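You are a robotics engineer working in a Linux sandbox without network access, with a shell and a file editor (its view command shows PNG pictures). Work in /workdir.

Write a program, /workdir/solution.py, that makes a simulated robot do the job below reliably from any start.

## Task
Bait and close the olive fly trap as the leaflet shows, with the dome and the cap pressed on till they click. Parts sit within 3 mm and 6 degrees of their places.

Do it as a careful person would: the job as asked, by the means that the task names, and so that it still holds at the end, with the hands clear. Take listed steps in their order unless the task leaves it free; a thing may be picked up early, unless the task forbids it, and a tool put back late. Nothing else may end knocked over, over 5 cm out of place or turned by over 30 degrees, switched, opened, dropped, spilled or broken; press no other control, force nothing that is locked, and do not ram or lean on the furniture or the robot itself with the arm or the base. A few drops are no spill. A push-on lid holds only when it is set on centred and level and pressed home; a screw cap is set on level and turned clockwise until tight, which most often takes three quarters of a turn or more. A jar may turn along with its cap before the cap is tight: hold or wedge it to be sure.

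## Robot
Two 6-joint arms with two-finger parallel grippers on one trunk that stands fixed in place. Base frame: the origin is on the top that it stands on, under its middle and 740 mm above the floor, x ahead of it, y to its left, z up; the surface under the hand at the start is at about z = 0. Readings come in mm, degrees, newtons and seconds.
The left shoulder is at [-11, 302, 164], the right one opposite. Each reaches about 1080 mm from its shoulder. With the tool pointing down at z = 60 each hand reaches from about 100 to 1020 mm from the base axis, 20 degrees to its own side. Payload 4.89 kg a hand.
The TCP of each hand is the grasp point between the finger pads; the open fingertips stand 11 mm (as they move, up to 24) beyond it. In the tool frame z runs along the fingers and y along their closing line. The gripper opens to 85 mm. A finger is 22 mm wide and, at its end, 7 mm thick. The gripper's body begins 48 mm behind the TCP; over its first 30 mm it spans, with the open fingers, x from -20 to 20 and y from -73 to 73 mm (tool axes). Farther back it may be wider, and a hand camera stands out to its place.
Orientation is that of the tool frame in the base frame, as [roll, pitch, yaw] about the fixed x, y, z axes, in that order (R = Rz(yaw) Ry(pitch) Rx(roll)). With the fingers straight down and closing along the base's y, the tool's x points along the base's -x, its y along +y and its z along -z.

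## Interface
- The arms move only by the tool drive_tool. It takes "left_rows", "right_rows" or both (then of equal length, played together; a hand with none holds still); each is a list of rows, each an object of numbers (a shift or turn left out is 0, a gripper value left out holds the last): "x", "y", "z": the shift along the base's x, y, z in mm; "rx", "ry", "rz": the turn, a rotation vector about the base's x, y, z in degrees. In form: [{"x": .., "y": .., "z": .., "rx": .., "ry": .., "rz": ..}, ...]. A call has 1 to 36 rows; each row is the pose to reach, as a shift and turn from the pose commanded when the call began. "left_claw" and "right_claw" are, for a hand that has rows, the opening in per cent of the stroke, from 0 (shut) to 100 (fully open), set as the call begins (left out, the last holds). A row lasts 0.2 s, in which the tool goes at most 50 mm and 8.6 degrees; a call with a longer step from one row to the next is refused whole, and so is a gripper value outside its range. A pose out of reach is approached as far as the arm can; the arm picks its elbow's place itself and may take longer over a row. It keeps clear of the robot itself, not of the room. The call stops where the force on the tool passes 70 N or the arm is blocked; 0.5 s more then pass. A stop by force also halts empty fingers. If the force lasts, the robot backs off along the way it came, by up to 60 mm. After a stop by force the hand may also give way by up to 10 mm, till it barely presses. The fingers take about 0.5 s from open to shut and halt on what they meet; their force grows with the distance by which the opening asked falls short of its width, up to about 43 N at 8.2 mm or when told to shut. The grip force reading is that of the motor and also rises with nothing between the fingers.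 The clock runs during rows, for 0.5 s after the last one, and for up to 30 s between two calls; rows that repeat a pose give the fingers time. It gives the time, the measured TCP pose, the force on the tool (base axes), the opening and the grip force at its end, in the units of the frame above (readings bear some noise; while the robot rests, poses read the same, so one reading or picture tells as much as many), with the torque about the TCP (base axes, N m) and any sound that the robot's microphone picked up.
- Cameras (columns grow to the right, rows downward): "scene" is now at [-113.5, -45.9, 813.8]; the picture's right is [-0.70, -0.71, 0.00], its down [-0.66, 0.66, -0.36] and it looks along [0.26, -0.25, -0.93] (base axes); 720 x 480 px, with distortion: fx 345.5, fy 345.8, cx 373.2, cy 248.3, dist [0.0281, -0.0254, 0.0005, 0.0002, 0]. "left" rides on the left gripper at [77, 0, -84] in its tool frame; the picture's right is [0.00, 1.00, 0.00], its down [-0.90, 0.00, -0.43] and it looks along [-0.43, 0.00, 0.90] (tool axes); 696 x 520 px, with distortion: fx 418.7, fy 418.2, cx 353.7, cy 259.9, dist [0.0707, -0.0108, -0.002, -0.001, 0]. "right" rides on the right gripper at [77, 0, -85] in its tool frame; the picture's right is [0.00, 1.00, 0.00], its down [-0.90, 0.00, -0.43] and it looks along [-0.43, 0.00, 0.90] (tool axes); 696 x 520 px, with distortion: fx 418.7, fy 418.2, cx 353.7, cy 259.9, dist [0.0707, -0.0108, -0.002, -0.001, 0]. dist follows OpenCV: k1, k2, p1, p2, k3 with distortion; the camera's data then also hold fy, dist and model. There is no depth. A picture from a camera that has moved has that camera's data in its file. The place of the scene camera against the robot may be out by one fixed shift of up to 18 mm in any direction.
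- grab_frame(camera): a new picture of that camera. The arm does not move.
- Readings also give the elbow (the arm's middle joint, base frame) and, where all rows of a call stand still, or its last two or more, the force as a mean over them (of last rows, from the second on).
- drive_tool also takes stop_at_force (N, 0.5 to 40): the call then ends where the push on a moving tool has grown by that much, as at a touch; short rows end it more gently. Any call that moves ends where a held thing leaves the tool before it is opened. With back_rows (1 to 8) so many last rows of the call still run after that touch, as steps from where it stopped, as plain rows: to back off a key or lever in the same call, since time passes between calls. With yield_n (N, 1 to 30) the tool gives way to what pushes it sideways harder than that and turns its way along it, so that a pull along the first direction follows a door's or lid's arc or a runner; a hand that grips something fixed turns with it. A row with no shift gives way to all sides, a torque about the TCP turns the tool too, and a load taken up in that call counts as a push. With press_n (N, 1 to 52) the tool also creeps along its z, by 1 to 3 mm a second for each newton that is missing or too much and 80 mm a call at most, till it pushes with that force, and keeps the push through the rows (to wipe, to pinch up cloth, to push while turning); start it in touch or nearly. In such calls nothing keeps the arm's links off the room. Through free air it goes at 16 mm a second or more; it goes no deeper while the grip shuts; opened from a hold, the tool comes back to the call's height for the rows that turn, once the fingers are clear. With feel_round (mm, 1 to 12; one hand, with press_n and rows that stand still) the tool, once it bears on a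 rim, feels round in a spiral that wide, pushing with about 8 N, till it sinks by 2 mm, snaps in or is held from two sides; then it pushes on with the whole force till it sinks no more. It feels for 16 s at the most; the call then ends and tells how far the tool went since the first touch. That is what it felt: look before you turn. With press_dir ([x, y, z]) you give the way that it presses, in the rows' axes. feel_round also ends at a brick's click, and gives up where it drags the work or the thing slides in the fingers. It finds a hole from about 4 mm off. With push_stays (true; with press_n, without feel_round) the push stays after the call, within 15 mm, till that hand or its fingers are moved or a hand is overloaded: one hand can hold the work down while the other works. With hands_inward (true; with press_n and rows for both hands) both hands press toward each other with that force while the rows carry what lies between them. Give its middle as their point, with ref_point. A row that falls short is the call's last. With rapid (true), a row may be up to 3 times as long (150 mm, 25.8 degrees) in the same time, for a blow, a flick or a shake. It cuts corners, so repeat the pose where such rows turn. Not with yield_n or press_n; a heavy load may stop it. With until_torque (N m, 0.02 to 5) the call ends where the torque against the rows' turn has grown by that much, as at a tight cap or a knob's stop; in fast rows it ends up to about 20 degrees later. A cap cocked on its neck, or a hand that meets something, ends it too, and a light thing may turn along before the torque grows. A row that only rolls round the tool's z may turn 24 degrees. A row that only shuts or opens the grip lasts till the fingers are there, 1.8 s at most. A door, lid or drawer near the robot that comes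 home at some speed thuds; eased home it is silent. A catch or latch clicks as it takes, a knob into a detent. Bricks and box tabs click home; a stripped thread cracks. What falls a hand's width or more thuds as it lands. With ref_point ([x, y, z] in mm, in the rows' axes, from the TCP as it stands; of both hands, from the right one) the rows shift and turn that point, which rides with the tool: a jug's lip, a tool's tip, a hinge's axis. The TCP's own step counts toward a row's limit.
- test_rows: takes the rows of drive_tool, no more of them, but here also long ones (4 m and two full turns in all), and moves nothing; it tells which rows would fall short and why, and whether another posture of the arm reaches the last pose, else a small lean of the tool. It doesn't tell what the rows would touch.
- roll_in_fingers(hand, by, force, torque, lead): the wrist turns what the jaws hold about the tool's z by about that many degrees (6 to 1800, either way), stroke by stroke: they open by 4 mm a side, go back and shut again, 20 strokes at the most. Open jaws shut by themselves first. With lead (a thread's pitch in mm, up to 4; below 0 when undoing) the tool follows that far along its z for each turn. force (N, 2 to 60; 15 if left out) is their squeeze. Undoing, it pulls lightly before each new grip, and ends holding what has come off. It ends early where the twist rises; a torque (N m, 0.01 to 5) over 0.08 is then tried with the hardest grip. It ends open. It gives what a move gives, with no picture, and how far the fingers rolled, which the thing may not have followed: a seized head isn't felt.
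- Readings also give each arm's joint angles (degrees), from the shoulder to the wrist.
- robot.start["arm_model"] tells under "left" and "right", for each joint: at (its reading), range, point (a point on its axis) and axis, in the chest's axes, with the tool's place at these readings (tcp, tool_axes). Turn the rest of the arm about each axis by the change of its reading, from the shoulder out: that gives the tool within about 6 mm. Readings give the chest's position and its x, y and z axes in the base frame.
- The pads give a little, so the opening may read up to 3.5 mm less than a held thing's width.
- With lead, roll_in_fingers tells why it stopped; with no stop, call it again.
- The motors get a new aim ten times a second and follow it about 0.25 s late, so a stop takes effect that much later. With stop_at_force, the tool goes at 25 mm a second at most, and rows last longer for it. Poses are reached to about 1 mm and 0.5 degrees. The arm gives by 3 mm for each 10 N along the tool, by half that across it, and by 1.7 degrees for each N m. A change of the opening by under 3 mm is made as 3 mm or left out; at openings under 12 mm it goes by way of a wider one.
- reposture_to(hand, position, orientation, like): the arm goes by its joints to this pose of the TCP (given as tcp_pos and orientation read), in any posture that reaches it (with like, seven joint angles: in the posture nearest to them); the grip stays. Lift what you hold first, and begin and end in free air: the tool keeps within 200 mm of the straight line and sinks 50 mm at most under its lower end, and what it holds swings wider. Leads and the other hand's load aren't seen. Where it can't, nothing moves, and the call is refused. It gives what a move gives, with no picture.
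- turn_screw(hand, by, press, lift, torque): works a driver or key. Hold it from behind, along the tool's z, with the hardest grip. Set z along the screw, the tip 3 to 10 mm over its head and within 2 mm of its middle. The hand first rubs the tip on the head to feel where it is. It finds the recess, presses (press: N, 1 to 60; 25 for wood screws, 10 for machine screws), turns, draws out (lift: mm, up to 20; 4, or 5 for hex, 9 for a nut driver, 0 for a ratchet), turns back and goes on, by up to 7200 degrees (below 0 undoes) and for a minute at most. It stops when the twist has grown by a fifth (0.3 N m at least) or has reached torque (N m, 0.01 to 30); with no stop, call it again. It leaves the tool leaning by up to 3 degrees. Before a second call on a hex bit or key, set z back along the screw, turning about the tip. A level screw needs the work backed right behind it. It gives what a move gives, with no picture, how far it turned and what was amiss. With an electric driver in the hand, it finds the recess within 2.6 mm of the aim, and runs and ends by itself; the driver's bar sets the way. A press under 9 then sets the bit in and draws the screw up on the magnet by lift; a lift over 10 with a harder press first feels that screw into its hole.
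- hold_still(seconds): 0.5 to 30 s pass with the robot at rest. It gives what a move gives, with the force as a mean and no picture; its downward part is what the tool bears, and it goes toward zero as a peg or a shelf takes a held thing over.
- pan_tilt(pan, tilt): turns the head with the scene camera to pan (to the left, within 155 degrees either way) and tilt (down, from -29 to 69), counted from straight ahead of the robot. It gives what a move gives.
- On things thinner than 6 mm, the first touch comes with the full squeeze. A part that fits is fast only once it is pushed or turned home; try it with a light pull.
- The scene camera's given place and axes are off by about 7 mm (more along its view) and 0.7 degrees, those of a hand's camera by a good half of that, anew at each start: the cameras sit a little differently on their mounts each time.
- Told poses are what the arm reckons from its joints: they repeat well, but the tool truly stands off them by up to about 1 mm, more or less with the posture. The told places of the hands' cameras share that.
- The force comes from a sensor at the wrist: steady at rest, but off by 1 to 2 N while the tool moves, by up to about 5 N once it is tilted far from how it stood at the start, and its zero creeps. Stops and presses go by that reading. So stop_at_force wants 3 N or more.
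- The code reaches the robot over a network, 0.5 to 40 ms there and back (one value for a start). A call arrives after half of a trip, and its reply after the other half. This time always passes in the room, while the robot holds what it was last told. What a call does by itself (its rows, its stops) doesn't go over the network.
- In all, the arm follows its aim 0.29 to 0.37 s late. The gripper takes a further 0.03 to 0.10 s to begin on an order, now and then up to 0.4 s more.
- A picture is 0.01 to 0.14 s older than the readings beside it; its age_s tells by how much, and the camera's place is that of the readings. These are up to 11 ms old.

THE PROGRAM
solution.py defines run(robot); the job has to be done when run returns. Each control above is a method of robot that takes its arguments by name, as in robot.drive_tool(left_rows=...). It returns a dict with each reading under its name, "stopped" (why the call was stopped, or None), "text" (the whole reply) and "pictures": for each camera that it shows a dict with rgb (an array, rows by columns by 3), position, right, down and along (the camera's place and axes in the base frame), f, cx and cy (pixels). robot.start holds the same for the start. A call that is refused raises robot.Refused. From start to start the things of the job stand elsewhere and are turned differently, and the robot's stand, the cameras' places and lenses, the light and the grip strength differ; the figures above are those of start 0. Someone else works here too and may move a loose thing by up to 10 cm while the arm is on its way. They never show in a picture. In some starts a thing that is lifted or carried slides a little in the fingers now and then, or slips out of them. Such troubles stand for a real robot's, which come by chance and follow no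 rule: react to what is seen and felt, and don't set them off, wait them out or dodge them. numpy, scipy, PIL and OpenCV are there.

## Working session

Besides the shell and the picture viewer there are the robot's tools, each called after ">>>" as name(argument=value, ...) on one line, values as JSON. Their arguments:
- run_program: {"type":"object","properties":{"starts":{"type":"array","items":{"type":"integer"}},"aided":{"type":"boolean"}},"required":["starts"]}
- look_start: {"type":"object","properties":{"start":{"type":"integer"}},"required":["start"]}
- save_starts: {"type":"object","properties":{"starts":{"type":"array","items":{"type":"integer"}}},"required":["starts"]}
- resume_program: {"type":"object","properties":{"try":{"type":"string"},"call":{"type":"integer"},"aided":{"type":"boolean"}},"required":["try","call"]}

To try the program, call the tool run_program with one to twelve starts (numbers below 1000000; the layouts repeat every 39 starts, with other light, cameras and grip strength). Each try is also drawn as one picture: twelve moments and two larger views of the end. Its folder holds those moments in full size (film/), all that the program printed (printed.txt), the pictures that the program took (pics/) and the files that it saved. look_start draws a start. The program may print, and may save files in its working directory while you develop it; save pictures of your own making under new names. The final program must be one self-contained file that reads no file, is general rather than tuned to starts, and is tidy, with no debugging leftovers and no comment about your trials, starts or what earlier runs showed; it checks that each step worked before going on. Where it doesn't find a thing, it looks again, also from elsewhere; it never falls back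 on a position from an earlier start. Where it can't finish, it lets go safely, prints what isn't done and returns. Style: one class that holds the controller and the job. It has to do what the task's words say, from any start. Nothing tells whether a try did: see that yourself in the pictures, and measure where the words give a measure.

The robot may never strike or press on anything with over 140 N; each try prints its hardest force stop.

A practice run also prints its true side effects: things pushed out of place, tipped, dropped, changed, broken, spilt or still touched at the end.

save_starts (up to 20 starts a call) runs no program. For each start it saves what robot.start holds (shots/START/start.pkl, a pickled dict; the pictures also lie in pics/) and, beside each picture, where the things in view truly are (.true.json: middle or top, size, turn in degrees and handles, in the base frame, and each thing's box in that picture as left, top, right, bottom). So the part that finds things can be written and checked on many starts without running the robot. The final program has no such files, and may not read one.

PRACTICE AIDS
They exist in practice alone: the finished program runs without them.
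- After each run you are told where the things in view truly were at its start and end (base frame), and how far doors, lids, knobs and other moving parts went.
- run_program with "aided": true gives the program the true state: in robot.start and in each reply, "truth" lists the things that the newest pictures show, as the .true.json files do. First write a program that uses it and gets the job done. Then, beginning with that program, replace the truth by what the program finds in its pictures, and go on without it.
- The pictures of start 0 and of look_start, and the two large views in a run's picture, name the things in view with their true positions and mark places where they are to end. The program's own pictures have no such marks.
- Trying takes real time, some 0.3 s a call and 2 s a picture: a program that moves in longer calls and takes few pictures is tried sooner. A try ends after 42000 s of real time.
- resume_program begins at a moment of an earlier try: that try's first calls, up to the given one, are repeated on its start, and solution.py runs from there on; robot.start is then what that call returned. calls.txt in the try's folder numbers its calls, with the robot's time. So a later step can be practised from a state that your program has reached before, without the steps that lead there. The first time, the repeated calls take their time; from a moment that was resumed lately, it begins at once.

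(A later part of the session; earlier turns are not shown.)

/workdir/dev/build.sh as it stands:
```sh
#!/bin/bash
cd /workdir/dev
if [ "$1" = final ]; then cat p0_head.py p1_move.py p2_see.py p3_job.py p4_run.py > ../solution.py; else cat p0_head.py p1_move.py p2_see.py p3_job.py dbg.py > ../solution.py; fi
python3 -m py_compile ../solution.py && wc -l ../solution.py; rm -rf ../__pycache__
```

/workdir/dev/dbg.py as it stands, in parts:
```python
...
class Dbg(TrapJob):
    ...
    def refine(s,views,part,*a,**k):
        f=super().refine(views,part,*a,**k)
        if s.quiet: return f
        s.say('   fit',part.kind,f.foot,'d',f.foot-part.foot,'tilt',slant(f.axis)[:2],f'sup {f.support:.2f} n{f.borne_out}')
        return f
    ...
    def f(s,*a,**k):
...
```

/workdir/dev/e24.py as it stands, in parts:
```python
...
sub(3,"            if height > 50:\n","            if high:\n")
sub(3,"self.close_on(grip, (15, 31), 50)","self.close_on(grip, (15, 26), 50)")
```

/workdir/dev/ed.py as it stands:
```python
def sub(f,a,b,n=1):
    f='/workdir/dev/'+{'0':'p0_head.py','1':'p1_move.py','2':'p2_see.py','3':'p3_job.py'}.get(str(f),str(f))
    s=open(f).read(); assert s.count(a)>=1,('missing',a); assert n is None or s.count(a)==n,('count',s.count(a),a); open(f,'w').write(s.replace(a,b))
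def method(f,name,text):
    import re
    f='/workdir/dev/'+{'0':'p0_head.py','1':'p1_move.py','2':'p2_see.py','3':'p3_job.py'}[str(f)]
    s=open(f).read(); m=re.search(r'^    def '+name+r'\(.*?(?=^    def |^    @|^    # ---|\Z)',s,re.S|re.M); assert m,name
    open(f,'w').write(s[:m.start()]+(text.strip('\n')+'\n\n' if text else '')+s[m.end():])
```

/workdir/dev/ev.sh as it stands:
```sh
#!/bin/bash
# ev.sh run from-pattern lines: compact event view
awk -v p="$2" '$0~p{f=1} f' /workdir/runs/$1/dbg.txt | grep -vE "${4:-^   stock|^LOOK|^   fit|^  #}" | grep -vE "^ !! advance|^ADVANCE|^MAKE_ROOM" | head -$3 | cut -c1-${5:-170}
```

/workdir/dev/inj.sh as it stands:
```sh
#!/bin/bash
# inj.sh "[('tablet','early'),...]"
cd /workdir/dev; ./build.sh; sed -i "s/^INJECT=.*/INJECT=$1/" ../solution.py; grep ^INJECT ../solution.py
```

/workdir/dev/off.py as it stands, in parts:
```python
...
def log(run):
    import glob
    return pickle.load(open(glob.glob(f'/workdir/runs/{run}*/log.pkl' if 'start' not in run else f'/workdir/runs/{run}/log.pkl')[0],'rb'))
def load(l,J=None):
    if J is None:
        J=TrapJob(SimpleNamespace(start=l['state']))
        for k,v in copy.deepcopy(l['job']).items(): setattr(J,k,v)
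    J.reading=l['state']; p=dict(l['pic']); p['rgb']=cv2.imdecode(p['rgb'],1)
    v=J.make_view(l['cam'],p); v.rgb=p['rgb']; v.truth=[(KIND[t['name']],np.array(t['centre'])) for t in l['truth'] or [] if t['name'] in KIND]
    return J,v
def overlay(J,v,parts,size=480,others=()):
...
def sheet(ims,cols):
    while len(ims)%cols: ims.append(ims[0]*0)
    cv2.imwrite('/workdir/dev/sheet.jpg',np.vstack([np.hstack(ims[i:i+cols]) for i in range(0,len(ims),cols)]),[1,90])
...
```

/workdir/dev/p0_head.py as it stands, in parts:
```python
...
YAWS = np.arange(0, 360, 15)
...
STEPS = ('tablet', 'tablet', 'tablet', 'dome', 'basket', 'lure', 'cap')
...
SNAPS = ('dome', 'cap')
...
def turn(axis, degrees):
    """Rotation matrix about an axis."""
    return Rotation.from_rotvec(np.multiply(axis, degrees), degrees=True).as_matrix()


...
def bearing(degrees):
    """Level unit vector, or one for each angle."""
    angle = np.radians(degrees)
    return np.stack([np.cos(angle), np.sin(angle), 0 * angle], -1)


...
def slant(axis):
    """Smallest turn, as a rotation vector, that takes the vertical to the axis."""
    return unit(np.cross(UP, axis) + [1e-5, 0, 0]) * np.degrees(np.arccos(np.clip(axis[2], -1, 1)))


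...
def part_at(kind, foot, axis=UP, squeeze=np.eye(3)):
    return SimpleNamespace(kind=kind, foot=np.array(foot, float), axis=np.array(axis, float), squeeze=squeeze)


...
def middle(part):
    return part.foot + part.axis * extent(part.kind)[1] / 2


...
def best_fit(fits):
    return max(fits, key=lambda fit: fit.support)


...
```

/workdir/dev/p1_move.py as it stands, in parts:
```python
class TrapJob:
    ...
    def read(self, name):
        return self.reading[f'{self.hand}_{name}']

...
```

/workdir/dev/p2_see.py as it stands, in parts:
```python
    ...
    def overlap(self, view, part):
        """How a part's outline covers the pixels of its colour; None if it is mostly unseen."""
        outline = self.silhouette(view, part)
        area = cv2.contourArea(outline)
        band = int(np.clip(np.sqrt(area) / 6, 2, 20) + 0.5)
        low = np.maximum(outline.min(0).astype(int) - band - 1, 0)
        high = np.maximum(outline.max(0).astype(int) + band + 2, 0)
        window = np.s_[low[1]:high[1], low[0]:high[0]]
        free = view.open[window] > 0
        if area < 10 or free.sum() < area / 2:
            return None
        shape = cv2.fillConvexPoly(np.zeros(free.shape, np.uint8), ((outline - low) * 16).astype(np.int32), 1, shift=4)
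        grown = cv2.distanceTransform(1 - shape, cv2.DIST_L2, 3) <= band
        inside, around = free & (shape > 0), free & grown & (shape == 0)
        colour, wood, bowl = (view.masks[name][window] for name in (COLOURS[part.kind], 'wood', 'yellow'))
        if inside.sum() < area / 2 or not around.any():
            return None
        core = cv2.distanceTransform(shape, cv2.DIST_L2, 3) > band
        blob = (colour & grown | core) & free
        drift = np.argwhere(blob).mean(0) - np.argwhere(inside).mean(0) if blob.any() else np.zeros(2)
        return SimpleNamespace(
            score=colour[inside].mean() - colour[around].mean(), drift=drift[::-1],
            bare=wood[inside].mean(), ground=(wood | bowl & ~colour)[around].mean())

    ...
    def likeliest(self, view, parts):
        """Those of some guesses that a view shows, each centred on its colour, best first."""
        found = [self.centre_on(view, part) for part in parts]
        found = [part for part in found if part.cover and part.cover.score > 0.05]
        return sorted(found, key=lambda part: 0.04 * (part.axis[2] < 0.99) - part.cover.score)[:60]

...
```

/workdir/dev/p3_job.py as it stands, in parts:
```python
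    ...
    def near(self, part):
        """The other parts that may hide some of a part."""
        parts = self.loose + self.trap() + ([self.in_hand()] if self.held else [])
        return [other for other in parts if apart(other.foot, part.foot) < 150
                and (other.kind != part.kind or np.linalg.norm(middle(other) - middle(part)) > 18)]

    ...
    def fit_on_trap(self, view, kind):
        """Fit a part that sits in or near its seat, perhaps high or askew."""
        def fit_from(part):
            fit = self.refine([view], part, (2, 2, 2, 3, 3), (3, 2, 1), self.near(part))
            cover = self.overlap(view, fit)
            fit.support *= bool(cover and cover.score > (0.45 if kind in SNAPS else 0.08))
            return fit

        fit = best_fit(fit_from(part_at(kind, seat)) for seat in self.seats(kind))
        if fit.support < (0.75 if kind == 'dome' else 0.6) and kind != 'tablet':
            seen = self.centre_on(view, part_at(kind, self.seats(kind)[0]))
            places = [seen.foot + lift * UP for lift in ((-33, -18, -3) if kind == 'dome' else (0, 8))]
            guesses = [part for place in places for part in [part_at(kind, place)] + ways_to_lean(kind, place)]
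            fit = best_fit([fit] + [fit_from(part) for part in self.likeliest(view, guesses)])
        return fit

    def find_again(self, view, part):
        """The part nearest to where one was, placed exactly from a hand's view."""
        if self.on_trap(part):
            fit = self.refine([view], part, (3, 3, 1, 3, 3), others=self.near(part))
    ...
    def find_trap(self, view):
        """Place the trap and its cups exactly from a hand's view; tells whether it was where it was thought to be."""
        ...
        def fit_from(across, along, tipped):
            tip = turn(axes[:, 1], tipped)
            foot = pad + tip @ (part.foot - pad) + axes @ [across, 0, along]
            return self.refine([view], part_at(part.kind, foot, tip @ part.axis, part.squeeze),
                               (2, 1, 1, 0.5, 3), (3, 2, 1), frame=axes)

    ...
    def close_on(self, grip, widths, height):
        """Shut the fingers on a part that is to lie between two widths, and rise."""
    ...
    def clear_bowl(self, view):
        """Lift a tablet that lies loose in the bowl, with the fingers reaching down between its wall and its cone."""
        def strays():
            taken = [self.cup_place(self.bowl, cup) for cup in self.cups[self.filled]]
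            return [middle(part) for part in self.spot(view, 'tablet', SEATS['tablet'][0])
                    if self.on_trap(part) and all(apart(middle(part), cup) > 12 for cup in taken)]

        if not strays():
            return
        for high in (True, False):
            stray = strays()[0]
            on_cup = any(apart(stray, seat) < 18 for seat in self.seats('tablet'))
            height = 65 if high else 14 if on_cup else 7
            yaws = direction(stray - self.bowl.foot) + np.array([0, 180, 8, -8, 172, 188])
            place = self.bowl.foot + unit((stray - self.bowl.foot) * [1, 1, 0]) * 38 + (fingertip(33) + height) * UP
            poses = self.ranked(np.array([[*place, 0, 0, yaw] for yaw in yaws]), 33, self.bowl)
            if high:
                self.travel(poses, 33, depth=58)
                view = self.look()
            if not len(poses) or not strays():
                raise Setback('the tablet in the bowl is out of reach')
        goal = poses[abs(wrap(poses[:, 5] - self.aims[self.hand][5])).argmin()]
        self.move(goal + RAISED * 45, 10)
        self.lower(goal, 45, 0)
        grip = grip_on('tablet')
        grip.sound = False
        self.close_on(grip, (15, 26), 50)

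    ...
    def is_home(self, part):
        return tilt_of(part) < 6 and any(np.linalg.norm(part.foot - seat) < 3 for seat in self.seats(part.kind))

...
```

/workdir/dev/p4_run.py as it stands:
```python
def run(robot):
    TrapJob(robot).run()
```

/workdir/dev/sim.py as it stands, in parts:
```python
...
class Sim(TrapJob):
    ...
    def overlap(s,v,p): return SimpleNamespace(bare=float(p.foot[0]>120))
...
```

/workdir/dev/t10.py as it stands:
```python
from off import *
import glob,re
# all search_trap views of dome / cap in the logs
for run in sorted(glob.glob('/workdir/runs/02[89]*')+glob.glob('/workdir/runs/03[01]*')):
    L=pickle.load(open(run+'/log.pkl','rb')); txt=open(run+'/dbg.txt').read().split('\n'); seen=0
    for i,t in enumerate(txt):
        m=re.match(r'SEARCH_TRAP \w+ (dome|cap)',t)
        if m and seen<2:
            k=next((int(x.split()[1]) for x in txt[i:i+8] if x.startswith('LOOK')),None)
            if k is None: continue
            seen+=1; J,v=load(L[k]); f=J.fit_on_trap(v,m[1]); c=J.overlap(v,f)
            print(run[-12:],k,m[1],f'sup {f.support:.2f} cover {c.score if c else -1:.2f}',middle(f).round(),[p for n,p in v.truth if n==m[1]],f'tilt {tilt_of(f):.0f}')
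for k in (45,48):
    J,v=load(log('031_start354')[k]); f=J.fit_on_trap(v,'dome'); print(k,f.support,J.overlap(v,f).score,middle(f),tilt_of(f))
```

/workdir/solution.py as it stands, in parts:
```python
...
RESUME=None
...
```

View /workdir/dev/sheet.jpg

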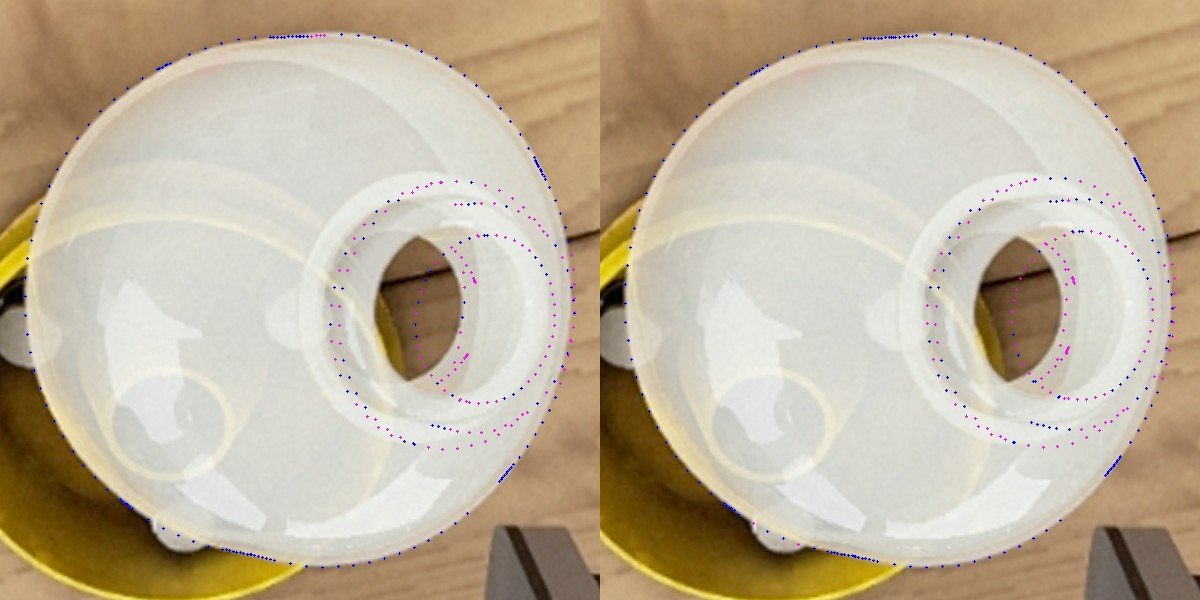

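```bash
cd /workdir/dev; cat > e25.py <<'EOF'
from ed import *
sub(3,"""            fit = best_fit([fit] + [fit_from(part) for part in self.likeliest(view, guesses)])
        return fit
""","""            fit = best_fit([fit] + [fit_from(part) for part in self.likeliest(view, guesses)])
            for tip in (12, 6):
                guesses = [part_at(kind, fit.foot, turn(way, tip) @ fit.axis) for way in bearing(YAWS[::2])]
                fit = best_fit([fit] + [fit_from(part) for part in self.likeliest(view, guesses)])
        return fit
""")
EOF
python3 e25.py; python3 t10.py
```

```text
028_start341 56 dome sup 0.93 cover 0.94 [ 282. -216.   74.] [array([ 282., -216.,   74.])] tilt 29
028_start341 73 dome sup 0.86 cover 0.94 [ 281. -217.   74.] [array([ 282., -216.,   74.])] tilt 29
029_start341 1 dome sup 0.94 cover 0.94 [ 282. -217.   74.] [array([ 282., -216.,   74.])] tilt 29
031_start352 105 cap sup 1.00 cover 0.97 [ 278. -276.  138.] [array([ 277., -276.,  149.])] tilt 1
031_start358 99 cap sup 0.00 cover 0.29 [ 456. -218.  138.] [array([ 144., -793.,    1.])] tilt 1
031_start358 103 cap sup 0.00 cover 0.29 [ 457. -218.  138.] [array([ 144., -793.,    1.])] tilt 1
031_start360 94 cap sup 1.00 cover 0.91 [ 266. -224.  137.] [array([ 266., -224.,  149.])] tilt 1
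45 0.96 0.9086230257245683 [248.2  -98.27  72.62] 27.351309383402715
48 0.762962962962963 0.9149590368901019 [247.8  -98.52  72.44] 27.36551641912476
```

```bash
cd /workdir; for r in 351 361; do grep -n "^LOOK\|INJECTED DROP" runs/031_start$r/dbg.txt | cut -c1-30 | grep -A1 "DROP tab"; done; cat > dev/res.sh <<'EOF'
#!/bin/bash
cd /workdir/dev; ./build.sh; sed -i "s/^RESUME=.*/RESUME=('$1',$2)/" ../solution.py
EOF
chmod +x dev/res.sh; dev/res.sh 031_start354 45
```

```text
55:INJECTED DROP tablet late 1
60:LOOK 11 right #43 bowl[334,
56:INJECTED DROP tablet late 7
61:LOOK 11 right #44 bowl[229,
1632 ../solution.py
```

>>> resume_program(try="031_start354", call=197, aided=true)

```text
start 354: the program ran to its end; ended at 428 s after 162 calls; force stops 0; side effects: none; picture: runs/032_start354/film.png
truly, at the start (base frame, mm): fly trap bowl middle [153.0, 30.0, 22.0], turned -101.0 degrees; bait tablet middle [359.0, 159.0, 11.0], turned -39.0 degrees; bait tablet middle [308.0, 60.0, 11.0], turned 122.0 degrees; bait tablet middle [368.0, 291.0, 11.0], turned -122.0 degrees; lure basket middle [318.0, 232.0, 19.0], turned 44.0 degrees; scent lure middle [340.0, -74.0, 22.0], turned 109.0 degrees; clear trap dome middle [142.0, -185.0, 48.0], turned 105.0 degrees; hanger cap middle [379.0, -292.0, 29.0], turned -53.0 degrees; leaflet middle [656.0, -24.0, 133.0], turned -91.0 degrees; coil of garden wire middle [630.0, 400.0, 10.0], turned -90.0 degrees; taped carton of refills middle [630.0, -410.0, 55.0], turned -95.0 degrees
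truly, at the end (base frame, mm): fly trap bowl middle [213.0, -44.0, 22.0], turned -101.0 degrees; bait tablet middle [169.0, -36.0, 15.0], turned 176.0 degrees; bait tablet middle [228.0, -86.0, 15.0], turned 66.0 degrees; bait tablet middle [242.0, -11.0, 15.0], turned -103.0 degrees; clear trap dome middle [213.0, -44.0, 82.0], turned 131.0 degrees; hanger cap middle [213.0, -44.0, 147.0], turned -40.0 degrees; taped carton of refills middle [630.0, -410.0, 55.0], turned -95.0 degrees
Setback: the dome slipped out of the fingers.
The trap is baited and closed.
calls 162 pics 26 real 275 fmax 25
```

```bash
cd /workdir; dev/res.sh 031_start357 84
```

```text
1632 ../solution.py
```

>>> resume_program(try="031_start357", call=361, aided=true)

```text
start 357: the program ran to its end; ended at 639 s after 169 calls; force stops 0; side effects: none; picture: runs/033_start357/film.png
truly, at the start (base frame, mm): fly trap bowl middle [190.0, 85.0, 22.0], turned -95.0 degrees; bait tablet middle [273.0, 199.0, 11.0], turned -52.0 degrees; bait tablet middle [326.0, 225.0, 11.0], turned 92.0 degrees; bait tablet middle [78.0, 108.0, 11.0], turned 15.0 degrees; lure basket middle [299.0, 314.0, 19.0], turned 75.0 degrees; scent lure middle [196.0, -53.0, 22.0], turned 112.0 degrees; clear trap dome middle [139.0, -160.0, 48.0], turned -10.0 degrees; hanger cap middle [293.0, -214.0, 29.0], turned 100.0 degrees; coil of garden wire middle [630.0, 500.0, 10.0], turned -90.0 degrees; leaflet middle [628.0, 122.0, 133.0], turned -84.0 degrees
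truly, at the end (base frame, mm): fly trap bowl middle [192.0, 83.0, 22.0], turned -95.0 degrees; bait tablet middle [148.0, 86.0, 15.0], turned 37.0 degrees; bait tablet middle [217.0, 119.0, 15.0], turned 101.0 degrees; bait tablet middle [210.0, 43.0, 15.0], turned -6.0 degrees; lure basket middle [192.0, 82.0, 118.0], turned 70.0 degrees; clear trap dome middle [192.0, 83.0, 82.0], turned -84.0 degrees; hanger cap middle [192.0, 83.0, 147.0], turned 85.0 degrees
The trap is baited and closed.
calls 169 pics 34 real 273 fmax 21
```

```bash
cd /workdir; dev/ev.sh 033_start357 . 40;  dev/ev.sh 032_start354 . 30; dev/res.sh 031_start351 11
```

```text
BRING right lure left #6
BRING right lure left #11
SHOVE right lure #11
BRING left lure left #26
BRING left lure left #31
SHOVE left lure #31
BRING left lure left #43
BRING left lure left #48
SHOVE left lure #48
BRING left lure left #60
BRING left lure left #65
SHOVE left lure #65
BRING left lure left #78
PICK left lure lure #78
SET_DOWN left left #88
FIT_HELD left  #92
   held True lure [20.  -0.3 39.3] [-0.  53.2] mid [220.4 -89.4  81.3]
LOWER left  #93
   -> lower -0.5741523189330593 push 5.9
PICK left lure lure #102
SEAT left #112
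FIT_HELD left  #115
   held True lure [ 0.   0.1 60.5] [0.2 0.3] mid [190.9  82.3 173.9]
LOWER left   #116
   -> lower -0.13733242084762765 push 5.0
PICK left cap cap #137
SEAT left #147
FIT_HELD left  #150
   held True cap [-0.9  0.1 33.3] [ 0.  -1.7] mid [191.4  83.6 163. ]
LOWER left   #151
   -> lower 1.0129164179288068 push 7.8
PRESS left #160
   -> press True push 20.2
SEARCH right dome #4
SEARCH_TRAP right dome #4
PICK right dome dome #9
 !! pick the dome slipped out of the fingers
STAND_BACK right #19
SEARCH right dome #24
SEARCH_TRAP right dome #24
PICK right dome dome #29
SEAT right #39
FIT_HELD right  #42
   held True dome [  0.3  -0.5 108.1] [0.1 0.2] mid [137.9  62.4 112.1]
LOWER right   #45
   -> lower 1.085883382601594 push 5.8
PRESS right #53
   -> press True push 25.4
PICK right basket basket #64
SEAT right #74
FIT_HELD right  #77
   held True basket [ 0.8 -0.7 53.9] [-0.   0.6] mid [210.8 -45.5 162.7]
LOWER right   #78
   -> lower 0.1514997006067631 push 8.6
PICK right lure lure #97
SEAT right #107
FIT_HELD right  #110
   held True lure [-0.1 -0.3 60.4] [0.1 0.1] mid [211.9 -45.2 173.7]
LOWER right   #111
   -> lower 0.21298248441249257 push 3.2
PICK right cap cap #130
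SEAT right #140
FIT_HELD right  #143
1632 ../solution.py
```

>>> resume_program(try="031_start351", call=42, aided=true)

```text
start 351: the program ran to its end; ended at 364 s after 267 calls; force stops 0; side effects: none; picture: runs/034_start351/film.png
truly, at the start (base frame, mm): fly trap bowl middle [334.0, -50.0, 22.0], turned 142.0 degrees; bait tablet middle [253.0, -178.0, 11.0], turned 36.0 degrees; bait tablet middle [143.0, -243.0, 11.0], turned 36.0 degrees; lure basket middle [182.0, 41.0, 19.0], turned 4.0 degrees; scent lure middle [409.0, -154.0, 22.0], turned -167.0 degrees; clear trap dome middle [278.0, -382.0, 48.0], turned 21.0 degrees; hanger cap middle [320.0, -224.0, 29.0], turned -138.0 degrees; taped carton of refills middle [806.0, -269.0, 55.0], turned -50.0 degrees; leaflet middle [488.0, 72.0, 133.0], turned -45.0 degrees
truly, at the end (base frame, mm): fly trap bowl middle [334.0, -51.0, 22.0], turned 142.0 degrees; bait tablet middle [362.0, -19.0, 18.0], turned 15.0 degrees; bait tablet middle [351.0, -92.0, 15.0], turned -17.0 degrees; bait tablet middle [290.0, -45.0, 15.0], turned 87.0 degrees; lure basket middle [334.0, -51.0, 118.0], turned 10.0 degrees; clear trap dome middle [334.0, -51.0, 82.0], turned 132.0 degrees; hanger cap middle [334.0, -51.0, 147.0], turned -159.0 degrees
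Setback: the tablet is no longer there.
The trap is baited and closed.
calls 267 pics 45 real 418 fmax 27
```

```bash
cd /workdir; dev/res.sh 031_start361 11
```

```text
1632 ../solution.py
```

>>> resume_program(try="031_start361", call=43, aided=true)

```text
start 361: the program ran to its end; ended at 347 s after 251 calls; force stops 0; side effects: none; picture: runs/035_start361/film.png
truly, at the start (base frame, mm): fly trap bowl middle [229.0, -12.0, 22.0], turned 56.0 degrees; bait tablet middle [329.0, -251.0, 11.0], turned 163.0 degrees; bait tablet middle [190.0, -129.0, 11.0], turned 122.0 degrees; bait tablet middle [116.0, -223.0, 11.0], turned 121.0 degrees; lure basket middle [3.0, -129.0, 19.0], turned 40.0 degrees; scent lure middle [335.0, -194.0, 22.0], turned -10.0 degrees; clear trap dome middle [542.0, -496.0, 48.0], turned 23.0 degrees; hanger cap middle [596.0, -333.0, 29.0], turned -178.0 degrees; leaflet middle [553.0, 31.0, 133.0], turned -45.0 degrees
truly, at the end (base frame, mm): fly trap bowl middle [229.0, -11.0, 22.0], turned 57.0 degrees; bait tablet middle [266.0, -34.0, 15.0], turned 56.0 degrees; bait tablet middle [230.0, 34.0, 15.0], turned 102.0 degrees; bait tablet middle [190.0, -32.0, 15.0], turned -17.0 degrees; clear trap dome middle [229.0, -11.0, 82.0], turned 80.0 degrees; hanger cap middle [229.0, -11.0, 147.0], turned 179.0 degrees
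Setback: the dome slipped out of the fingers.
The trap is baited and closed.
calls 251 pics 42 real 365 fmax 34
```

```bash
cd /workdir; dev/ev.sh 034_start351 . 42 '^  #' 150; cd dev; cat > t12.py <<'EOF'
from off import *
L=log('034_start351'); ims=[]
for k in (1,5,6):
    J,v=load(L[k]); p=part_at('tablet',[360.9,-15.3,4]); f=J.refine([v],p,(2,2,2,3,3),(3,2,1),J.near(p)); print(k,f.foot,slant(f.axis),f.support,J.overlap(v,f))
    ims.append(overlay(J,v,[f],420))
sheet(ims,3)
EOF
python3 t12.py
```

```text
LOOK 0 scene #4 bowl[334,-50,22] tablet[362,-18,18] tablet[143,-243,11] tablet[176,-306,11] basket[182,41,19] lure[409,-154,22] dome[278,-382,48] cap[
   stock bowl(334,-50)~1 cap(319,-224)~8 tablet(173,-305)~11 tablet(142,-241)~12 lure(409,-156)~12 dome(278,-382)~29 basket(191,42)~33
SEARCH right tablet #4
SEARCH_TRAP right tablet #4
LOOK 1 right #7 bowl[334,-50,22] tablet[362,-18,18] tablet[143,-243,11] tablet[176,-306,11] basket[182,41,19] lure[409,-154,22] dome[278,-382,48] cap[
   fit bowl [333.3 -49.9   0. ] d [-0.2 -0.2  0. ] tilt [0. 0.] sup 0.88 n336
   fit tablet [360.4 -15.2   4. ] d [-0.1  0.   0. ] tilt [0. 0.] sup 0.20 n11
   fit cup [289.8 -43.4   4. ] d [0.1 0.4 0. ] tilt [0. 0.] sup 0.97 n121
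   fit cup [349.6 -90.9   4. ] d [-0.2 -0.2  0. ] tilt [0. 0.] sup 0.90 n112
   fit tablet [359.5 -16.4   3.3] d [-1.2 -0.9 -0.7] tilt [-0.8 -0.8] sup 0.33 n17
   fit tablet [290.  -42.4   3.5] d [ 0.2  1.  -0.5] tilt [ 2.7 -1. ] sup 0.71 n48
   fit tablet [350.7 -90.8   2.9] d [ 1.2  0.1 -1.1] tilt [ 1.5 -4.8] sup 0.68 n46
CLEAR_BOWL right  #7
LOOK 2 right #10 bowl[334,-50,22] tablet[362,-18,18] tablet[143,-243,11] tablet[176,-306,11] basket[182,41,19] lure[409,-154,22] dome[278,-382,48] cap
LOWER right    #11
   -> lower -0.6246803490159039 push 0.1
 !! clear_bowl the fingers did not close on the tablet
 !! search_trap the fingers did not close on the tablet
SURVEY right  #25
LOOK 3 scene #31 bowl[334,-50,22] tablet[362,-18,18] tablet[143,-243,11] tablet[176,-306,11] basket[182,41,19] lure[409,-154,22] dome[278,-382,48] cap
   stock bowl(333,-50)~1 cap(319,-224)~9 tablet(173,-305)~12 tablet(142,-241)~13 lure(409,-156)~13 dome(278,-382)~30 basket(191,42)~34
LOOK 4 left #32 bowl[334,-50,22] tablet[362,-18,18] tablet[143,-243,11] tablet[176,-306,11] basket[182,41,19] lure[409,-154,22] dome[278,-382,48] cap[
   stock bowl(333,-50)~1 cap(319,-224)~10 tablet(173,-305)~13 tablet(142,-241)~14 lure(409,-156)~14 dome(286,-374)~26 basket(191,42)~28 tablet(577,-36
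LOOK 5 scene #34 bowl[334,-50,22] tablet[362,-18,18] tablet[143,-243,11] tablet[176,-306,11] basket[182,41,19] lure[409,-154,22] dome[278,-382,48] cap
   stock bowl(333,-50)~1 cap(319,-224)~11 tablet(173,-305)~14 tablet(142,-241)~15 lure(409,-156)~15 dome(286,-374)~27 basket(191,42)~29 tablet(577,-36
CALIBRATE left tablet #37
LOOK 6 left #40 bowl[334,-50,22] tablet[362,-18,18] tablet[143,-243,11] tablet[176,-306,11] basket[182,41,19] lure[409,-154,22] dome[278,-382,48] cap[
   stock bowl(333,-50)~1 cap(319,-224)~12 lure(409,-149)~12 tablet(173,-305)~15 tablet(142,-241)~16 dome(286,-374)~28 basket(191,42)~30 tablet(577,-36
LOOK 7 left #43 bowl[334,-50,22] tablet[362,-18,18] tablet[143,-243,11] tablet[176,-306,11] basket[182,41,19] lure[409,-154,22] dome[278,-382,48] cap[
LOOK 8 left #46 bowl[334,-50,22] tablet[362,-18,18] tablet[143,-243,11] tablet[176,-306,11] basket[182,41,19] lure[409,-154,22] dome[278,-382,48] cap[
LOOK 9 left #50 bowl[334,-50,22] tablet[362,-18,18] tablet[143,-243,11] tablet[176,-306,11] basket[182,41,19] lure[409,-154,22] dome[278,-382,48] cap[
   fit bowl [334.4 -50.2   0. ] d [ 1.  -0.3  0. ] tilt [0. 0.] sup 0.87 n1401
   fit bowl [334.4 -50.2   0. ] d [-0.  0.  0.] tilt [0. 0.] sup 0.87 n1403
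   fit bowl [334.3 -50.2   0. ] d [-0.   0.1  0. ] tilt [0. 0.] sup 0.88 n351
   fit tablet [361.1 -15.3   4. ] d [-0.3  0.2  0. ] tilt [0. 0.] sup 0.54 n35
   fit cup [290.7 -43.9   4. ] d [-0.   0.1  0. ] tilt [0. 0.] sup 0.88 n108
   fit cup [350.7 -91.1   4. ] d [-0.1 -0.1  0. ] tilt [0. 0.] sup 0.77 n72
   mount [-0.74, -0.45, -11.76, 0.11, -0.15, -0.06] scene [-11.5  -8.5   0. ] leaflet namespace(foot=array([415.,   2.,   0.]), yaw=np.float64(47.0), 
LOOK 10 scene #52 bowl[334,-50,22] tablet[362,-18,18] tablet[143,-243,11] tablet[176,-306,11] basket[182,41,19] lure[409,-154,22] dome[278,-382,48] ca
   stock bowl(334,-50)~1 cap(319,-224)~13 lure(409,-149)~13 tablet(173,-305)~16 tablet(142,-241)~17 dome(286,-374)~29 basket(191,42)~31 tablet(577,-36
PICK left tablet tablet #52
LOOK 11 left #55 bowl[334,-50,22] tablet[362,-18,18] tablet[143,-243,11] tablet[176,-306,11] basket[182,41,19] lure[409,-154,22] dome[278,-382,48] cap
1 [360.36 -15.45   3.73] [ 0.13 -0.34  0.  ] 0.2830188679245283 namespace(score=np.float64(0.5405595331931009), drift=array([-2.84,  1.96]), bare=np.float64(0.06584130557118739), ground=np.float64(0.8030050083472454))
5 [360.53 -14.09   3.68] [ 0.02 -0.62  0.  ] 1.0 namespace(score=np.float64(0.6700892857142857), drift=array([0.27, 0.5 ]), bare=np.float64(0.2857142857142857), ground=np.float64(1.0))
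6 [360.09 -15.43   3.76] [0.56 0.8  0.  ] 0.5882352941176471 namespace(score=np.float64(0.49692592017527976), drift=array([-1.32,  5.6 ]), bare=np.float64(0.06746370623398805), ground=np.float64(0.7474747474747475))
```

View /workdir/dev/sheet.jpg

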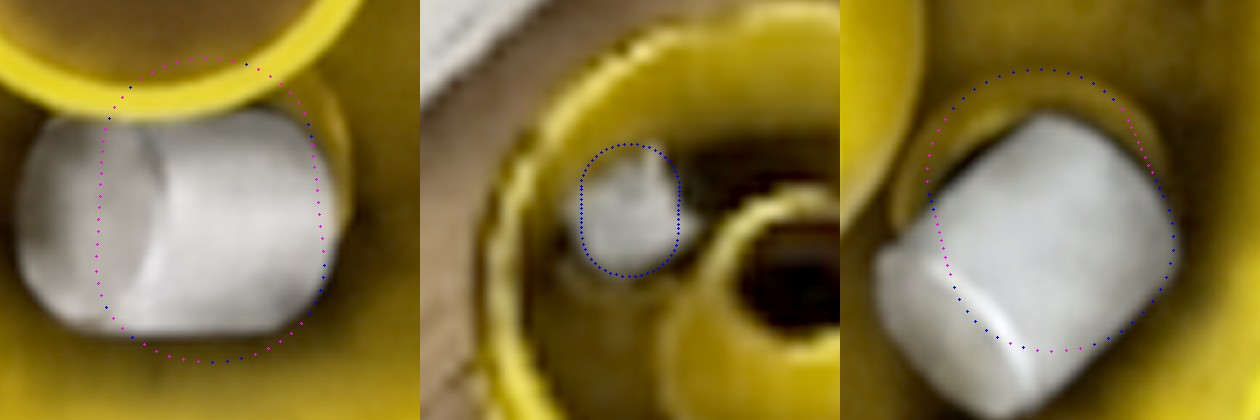

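```bash
cd /workdir; dev/ev.sh 034_start351 CLEAR_BOWL 22 '^   fit|^LOOK' 150 | tail -8; cd dev; cat > t13.py <<'EOF'
from off import *
import glob,re
out={k:[] for k in ('tablet','basket','lure')}
for run in sorted(sum((glob.glob('/workdir/runs/'+a+'*') for a in sys.argv[1:]),[])):
    try: L=pickle.load(open(run+'/log.pkl','rb'))
    except Exception: continue
    txt=open(run+'/dbg.txt').read().split('\n'); state=None
    for i,t in enumerate(txt):
        if t.startswith(('SEAT','SEARCH_TRAP','SET_DOWN','CLEAR','ADVANCE')): state=t.split()[0]
        if t.startswith('LOWER') and state=='SEAT': state='after'
        if t.startswith('LOOK') and state in('after','SEARCH_TRAP'):
            k=int(t.split()[1]); J,v=load(L[k]); st=state; state=None
            if len(J.done)==7 or J.held or v.camera=='scene': continue
            kind=STEPS[len(J.done)]
            if kind in SNAPS: continue
            try: J.find_trap(v)
            except Setback: continue
            f=J.fit_on_trap(v,kind); c=J.overlap(v,f)
            if f.support<.2: continue
            scale=np.linalg.norm(middle(f)-v.place)/v.focus[0]
            tr=min((p for n,p in v.truth if n==kind),key=lambda p:np.linalg.norm(p-middle(f)),default=np.zeros(3)+1e3)
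            out[kind].append((run[-12:],k,st,round(f.support,2),round(c.score,2),round(np.linalg.norm(c.drift)*scale,1),bool(J.is_home(f)),round(np.linalg.norm(tr-middle(f)),1)))
for kind,o in out.items():
    print(kind,len(o))
    for col,sg in ((3,1),(4,1),(5,-1)): print('  ',[tuple(map(str,x)) and ' '.join(map(str,x)) for x in sorted(o,key=lambda x:sg*x[col])[:4]])
EOF
(python3 t13.py 024 028 > a.txt 2>&1 & python3 t13.py 022 023 03 > b.txt 2>&1; wait); cat a.txt b.txt
```

```text
  #22 t73.1 r n1 [358.6, -21.6, 37.0] [-179.9, -0.1, -139.7] F [-0.1, -0.1, 0.5] o 33.3 0.1  
   -> lower -0.6246803490159039 push 0.1
  #23 t74.8 r n4 [358.6, -21.7, 36.9] [179.8, 0.1, -139.7] F [0.1, 0.0, 0.8] o 28.0 50.9  
  #24 t76.5 r n4 [358.6, -21.7, 36.9] [179.8, 0.1, -139.7] F [-0.2, -0.1, 0.5] o 33.6 0.0  
  #25 t78.4 r n6 [358.8, -21.6, 106.2] [179.8, 0.2, -139.7] F [-0.1, -0.6, 0.0] o 33.6 0.2  
 !! clear_bowl the fingers did not close on the tablet
 !! search_trap the fingers did not close on the tablet
SURVEY right  #25
tablet 66
   ['/024_start37 26 after 0.68 0.67 2.1 True 1.0', '/024_start33 24 after 0.71 0.77 2.0 True 1.5', '028_start327 29 after 0.71 0.75 1.8 True 2.3', '028_start341 34 after 0.71 0.82 1.6 True 1.1']
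   ['028_start319 31 after 0.74 0.54 0.8 True 1.3', '028_start331 28 after 0.93 0.54 1.2 True 0.6', '028_start327 39 after 0.85 0.55 1.6 True 1.5', '/024_start19 25 after 0.88 0.58 1.6 True 1.4']
   ['028_start314 24 after 0.8 0.63 2.4 True 1.1', '028_start323 405 after 0.93 0.63 2.4 True 1.8', '/024_start26 30 after 0.87 0.66 2.3 True 1.3', '/024_start30 13 after 0.76 0.71 2.3 True 1.4']
basket 19
   ['028_start314 63 after 0.82 0.81 1.5 True 1.6', '/024_start33 45 after 0.83 0.83 1.8 True 1.7', '028_start303 71 after 0.84 0.83 1.4 True 1.1', '/024_start37 35 after 0.85 0.83 1.5 True 1.8']
   ['/024_start30 39 after 0.9 0.79 1.8 True 1.9', '/024_start36 34 after 0.86 0.8 1.9 True 1.8', '/024_start31 43 after 0.9 0.81 1.8 True 1.8', '028_start314 63 after 0.82 0.81 1.5 True 1.6']
   ['/024_start26 39 after 0.92 0.83 1.9 True 0.8', '/024_start36 34 after 0.86 0.8 1.9 True 1.8', '/024_start28 34 after 0.89 0.82 1.8 True 0.9', '/024_start30 39 after 0.9 0.79 1.8 True 1.9']
lure 19
   ['/024_start31 48 after 0.76 0.65 2.4 True 1.5', '/024_start28 39 after 0.78 0.67 2.4 True 1.0', '/024_start37 40 after 0.82 0.66 2.4 True 1.2', '028_start314 77 after 0.82 0.66 2.8 True 2.4']
   ['/024_start19 54 after 0.86 0.64 2.6 True 1.4', '/024_start32 48 after 0.86 0.64 2.5 True 1.6', '028_start319 87 after 0.92 0.64 2.8 True 1.9', '028_start327 80 after 0.86 0.64 2.4 True 1.5']
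   ['/024_start33 50 after 0.85 0.67 2.8 True 2.1', '028_start314 77 after 0.82 0.66 2.8 True 2.4', '028_start319 87 after 0.92 0.64 2.8 True 1.9', '028_start336 83 after 0.82 0.66 2.8 True 1.5']
tablet 57
   ['031_start351 13 SEARCH_TRAP 0.28 0.53 1.7 True 3.9', '034_start351 1 SEARCH_TRAP 0.33 0.53 2.6 True 4.9', '034_start351 26 SEARCH_TRAP 0.68 0.59 2.4 True 5.3', '031_start357 29 after 0.69 0.79 1.8 True 0.9']
   ['031_start358 34 after 0.84 0.49 0.8 True 1.7', '031_start356 25 after 0.84 0.51 1.3 True 0.9', '/022_start27 19 after 0.9 0.53 0.7 True 1.4', '031_start351 13 SEARCH_TRAP 0.28 0.53 1.7 True 3.9']
   ['034_start351 1 SEARCH_TRAP 0.33 0.53 2.6 True 4.9', '034_start351 26 SEARCH_TRAP 0.68 0.59 2.4 True 5.3', '/022_start18 13 after 0.74 0.64 2.3 True 2.5', '031_start352 24 after 0.8 0.67 2.3 True 1.1']
basket 19
   ['031_start357 59 SEARCH_TRAP 0.82 0.85 0.9 True 2.1', '/022_start21 54 after 0.86 0.85 1.4 True 1.2', '/022_start21 73 SEARCH_TRAP 0.86 0.84 1.0 True 1.9', '/022_start23 39 after 0.87 0.82 1.8 True 1.2']
   ['031_start360 70 after 0.87 0.79 1.8 True 0.9', '/022_start22 39 after 0.9 0.81 2.1 True 0.5', '031_start358 75 after 0.9 0.81 1.9 True 1.1', '/022_start23 39 after 0.87 0.82 1.8 True 1.2']
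   ['/022_start22 39 after 0.9 0.81 2.1 True 0.5', '031_start358 75 after 0.9 0.81 1.9 True 1.1', '/022_start23 39 after 0.87 0.82 1.8 True 1.2', '031_start360 70 after 0.87 0.79 1.8 True 0.9']
lure 18
   ['/022_start24 70 after 0.78 0.64 2.5 True 1.9', '/022_start18 44 after 0.82 0.65 2.5 True 1.7', '/022_start22 44 after 0.82 0.67 2.7 True 1.0', '031_start360 88 after 0.83 0.64 2.4 True 2.3']
   ['/022_start23 44 after 0.92 0.63 3.0 True 2.5', '/022_start17 44 after 0.96 0.64 2.8 True 1.3', '/022_start24 70 after 0.78 0.64 2.5 True 1.9', '030_start345 18 after 0.87 0.64 2.4 True 1.5']
   ['/022_start23 44 after 0.92 0.63 3.0 True 2.5', '034_start351 40 after 0.9 0.64 3.0 True 2.6', '032_start354 21 after 0.9 0.65 2.9 True 1.2', '/022_start16 44 after 0.9 0.66 2.8 True 2.2']
```

```bash
cd /workdir/dev; cat > e26.py <<'EOF'
from ed import *
sub(2,"""            score=colour[inside].mean() - colour[around].mean(), drift=drift[::-1],
""","""            score=colour[inside].mean() - colour[around].mean(), spill=colour[around].mean(), drift=drift[::-1],
""")
sub(3,"self.close_on(grip, (15, 26), 50)","self.close_on(grip, (15, 31), 50)")
EOF
python3 e26.py; sed -i 's/round(np.linalg.norm(c.drift)\*scale,1)/round(c.spill,3)/; s/((3,1),(4,1),(5,-1))/((5,-1),)/; s/\[:4\])/[:8])/' t13.py; (python3 t13.py 024 028 026 > a.txt 2>&1 & python3 t13.py 022 023 03 > b.txt 2>&1; wait); cat a.txt b.txt
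```

```text
tablet 66
   ['/024_start38 34 after 0.76 0.75 0.028 True 0.3', '/024_start31 24 after 0.81 0.84 0.027 True 1.8', '/024_start29 13 after 0.79 0.85 0.025 True 1.2', '028_start319 25 after 0.88 0.81 0.023 True 2.3']
basket 19
   ['/024_start19 49 after 0.93 0.82 0.0 True 1.1', '/024_start26 39 after 0.92 0.83 0.0 True 0.8', '/024_start28 34 after 0.89 0.82 0.0 True 0.9', '/024_start29 39 after 0.9 0.84 0.0 True 1.9']
lure 19
   ['028_start327 80 after 0.86 0.64 0.042 True 1.5', '/024_start38 62 after 0.88 0.65 0.038 True 1.6', '/024_start35 44 after 0.91 0.65 0.037 True 1.4', '028_start303 85 after 0.85 0.67 0.037 True 1.4']
tablet 57
   ['034_start351 26 SEARCH_TRAP 0.68 0.59 0.273 True 5.3', '031_start351 13 SEARCH_TRAP 0.28 0.53 0.235 True 3.9', '034_start351 1 SEARCH_TRAP 0.33 0.53 0.23 True 4.9', '/022_start16 13 after 0.81 0.69 0.031 True 2.0']
basket 19
   ['034_start351 35 after 0.91 0.85 0.001 True 0.8', '/022_start16 39 after 0.9 0.84 0.0 True 1.6', '/022_start17 39 after 0.9 0.85 0.0 True 1.5', '/022_start18 39 after 0.89 0.86 0.0 True 1.4']
lure 18
   ['031_start358 93 after 0.9 0.64 0.047 True 1.7', '/022_start16 44 after 0.9 0.66 0.036 True 2.2', '030_start345 18 after 0.87 0.64 0.036 True 1.5', '032_start354 21 after 0.9 0.65 0.035 True 1.2']
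```

```bash
cd /workdir/dev; cat > e27.py <<'EOF'
from ed import *
sub(3,"bool(cover and cover.score > (0.45 if kind in SNAPS else 0.08))","bool(cover and cover.score > (0.45 if kind in SNAPS else 0.08) and cover.spill < 0.14)")
EOF
python3 e27.py; ./res.sh 031_start351 11
```

```text
1632 ../solution.py
```

>>> resume_program(try="031_start351", call=42, aided=true)

```text
start 351: the program ran to its end; ended at 425 s after 323 calls; force stops 0; side effects: none; picture: runs/036_start351/film.png
truly, at the start (base frame, mm): fly trap bowl middle [334.0, -50.0, 22.0], turned 142.0 degrees; bait tablet middle [253.0, -178.0, 11.0], turned 36.0 degrees; bait tablet middle [143.0, -243.0, 11.0], turned 36.0 degrees; lure basket middle [182.0, 41.0, 19.0], turned 4.0 degrees; scent lure middle [409.0, -154.0, 22.0], turned -167.0 degrees; clear trap dome middle [278.0, -382.0, 48.0], turned 21.0 degrees; hanger cap middle [320.0, -224.0, 29.0], turned -138.0 degrees; taped carton of refills middle [806.0, -269.0, 55.0], turned -50.0 degrees; leaflet middle [488.0, 72.0, 133.0], turned -45.0 degrees
truly, at the end (base frame, mm): fly trap bowl middle [335.0, -51.0, 22.0], turned 142.0 degrees; bait tablet middle [361.0, -16.0, 15.0], turned 157.0 degrees; bait tablet middle [352.0, -93.0, 15.0], turned -15.0 degrees; bait tablet middle [292.0, -46.0, 15.0], turned 85.0 degrees; lure basket middle [334.0, -52.0, 118.0], turned 10.0 degrees; clear trap dome middle [335.0, -51.0, 82.0], turned 28.0 degrees; hanger cap middle [335.0, -51.0, 147.0], turned -159.0 degrees
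Setback: the tablet does not rest as it seemed to.
The trap is baited and closed.
calls 323 pics 53 real 479 fmax 24
```

```bash
cd /workdir/dev; ./inj.sh "[(k,'late') for k in ('tablet','dome','basket','lure','cap')]"
```

```text
1632 ../solution.py
INJECT=[(k,'late') for k in ('tablet','dome','basket','lure','cap')]
```

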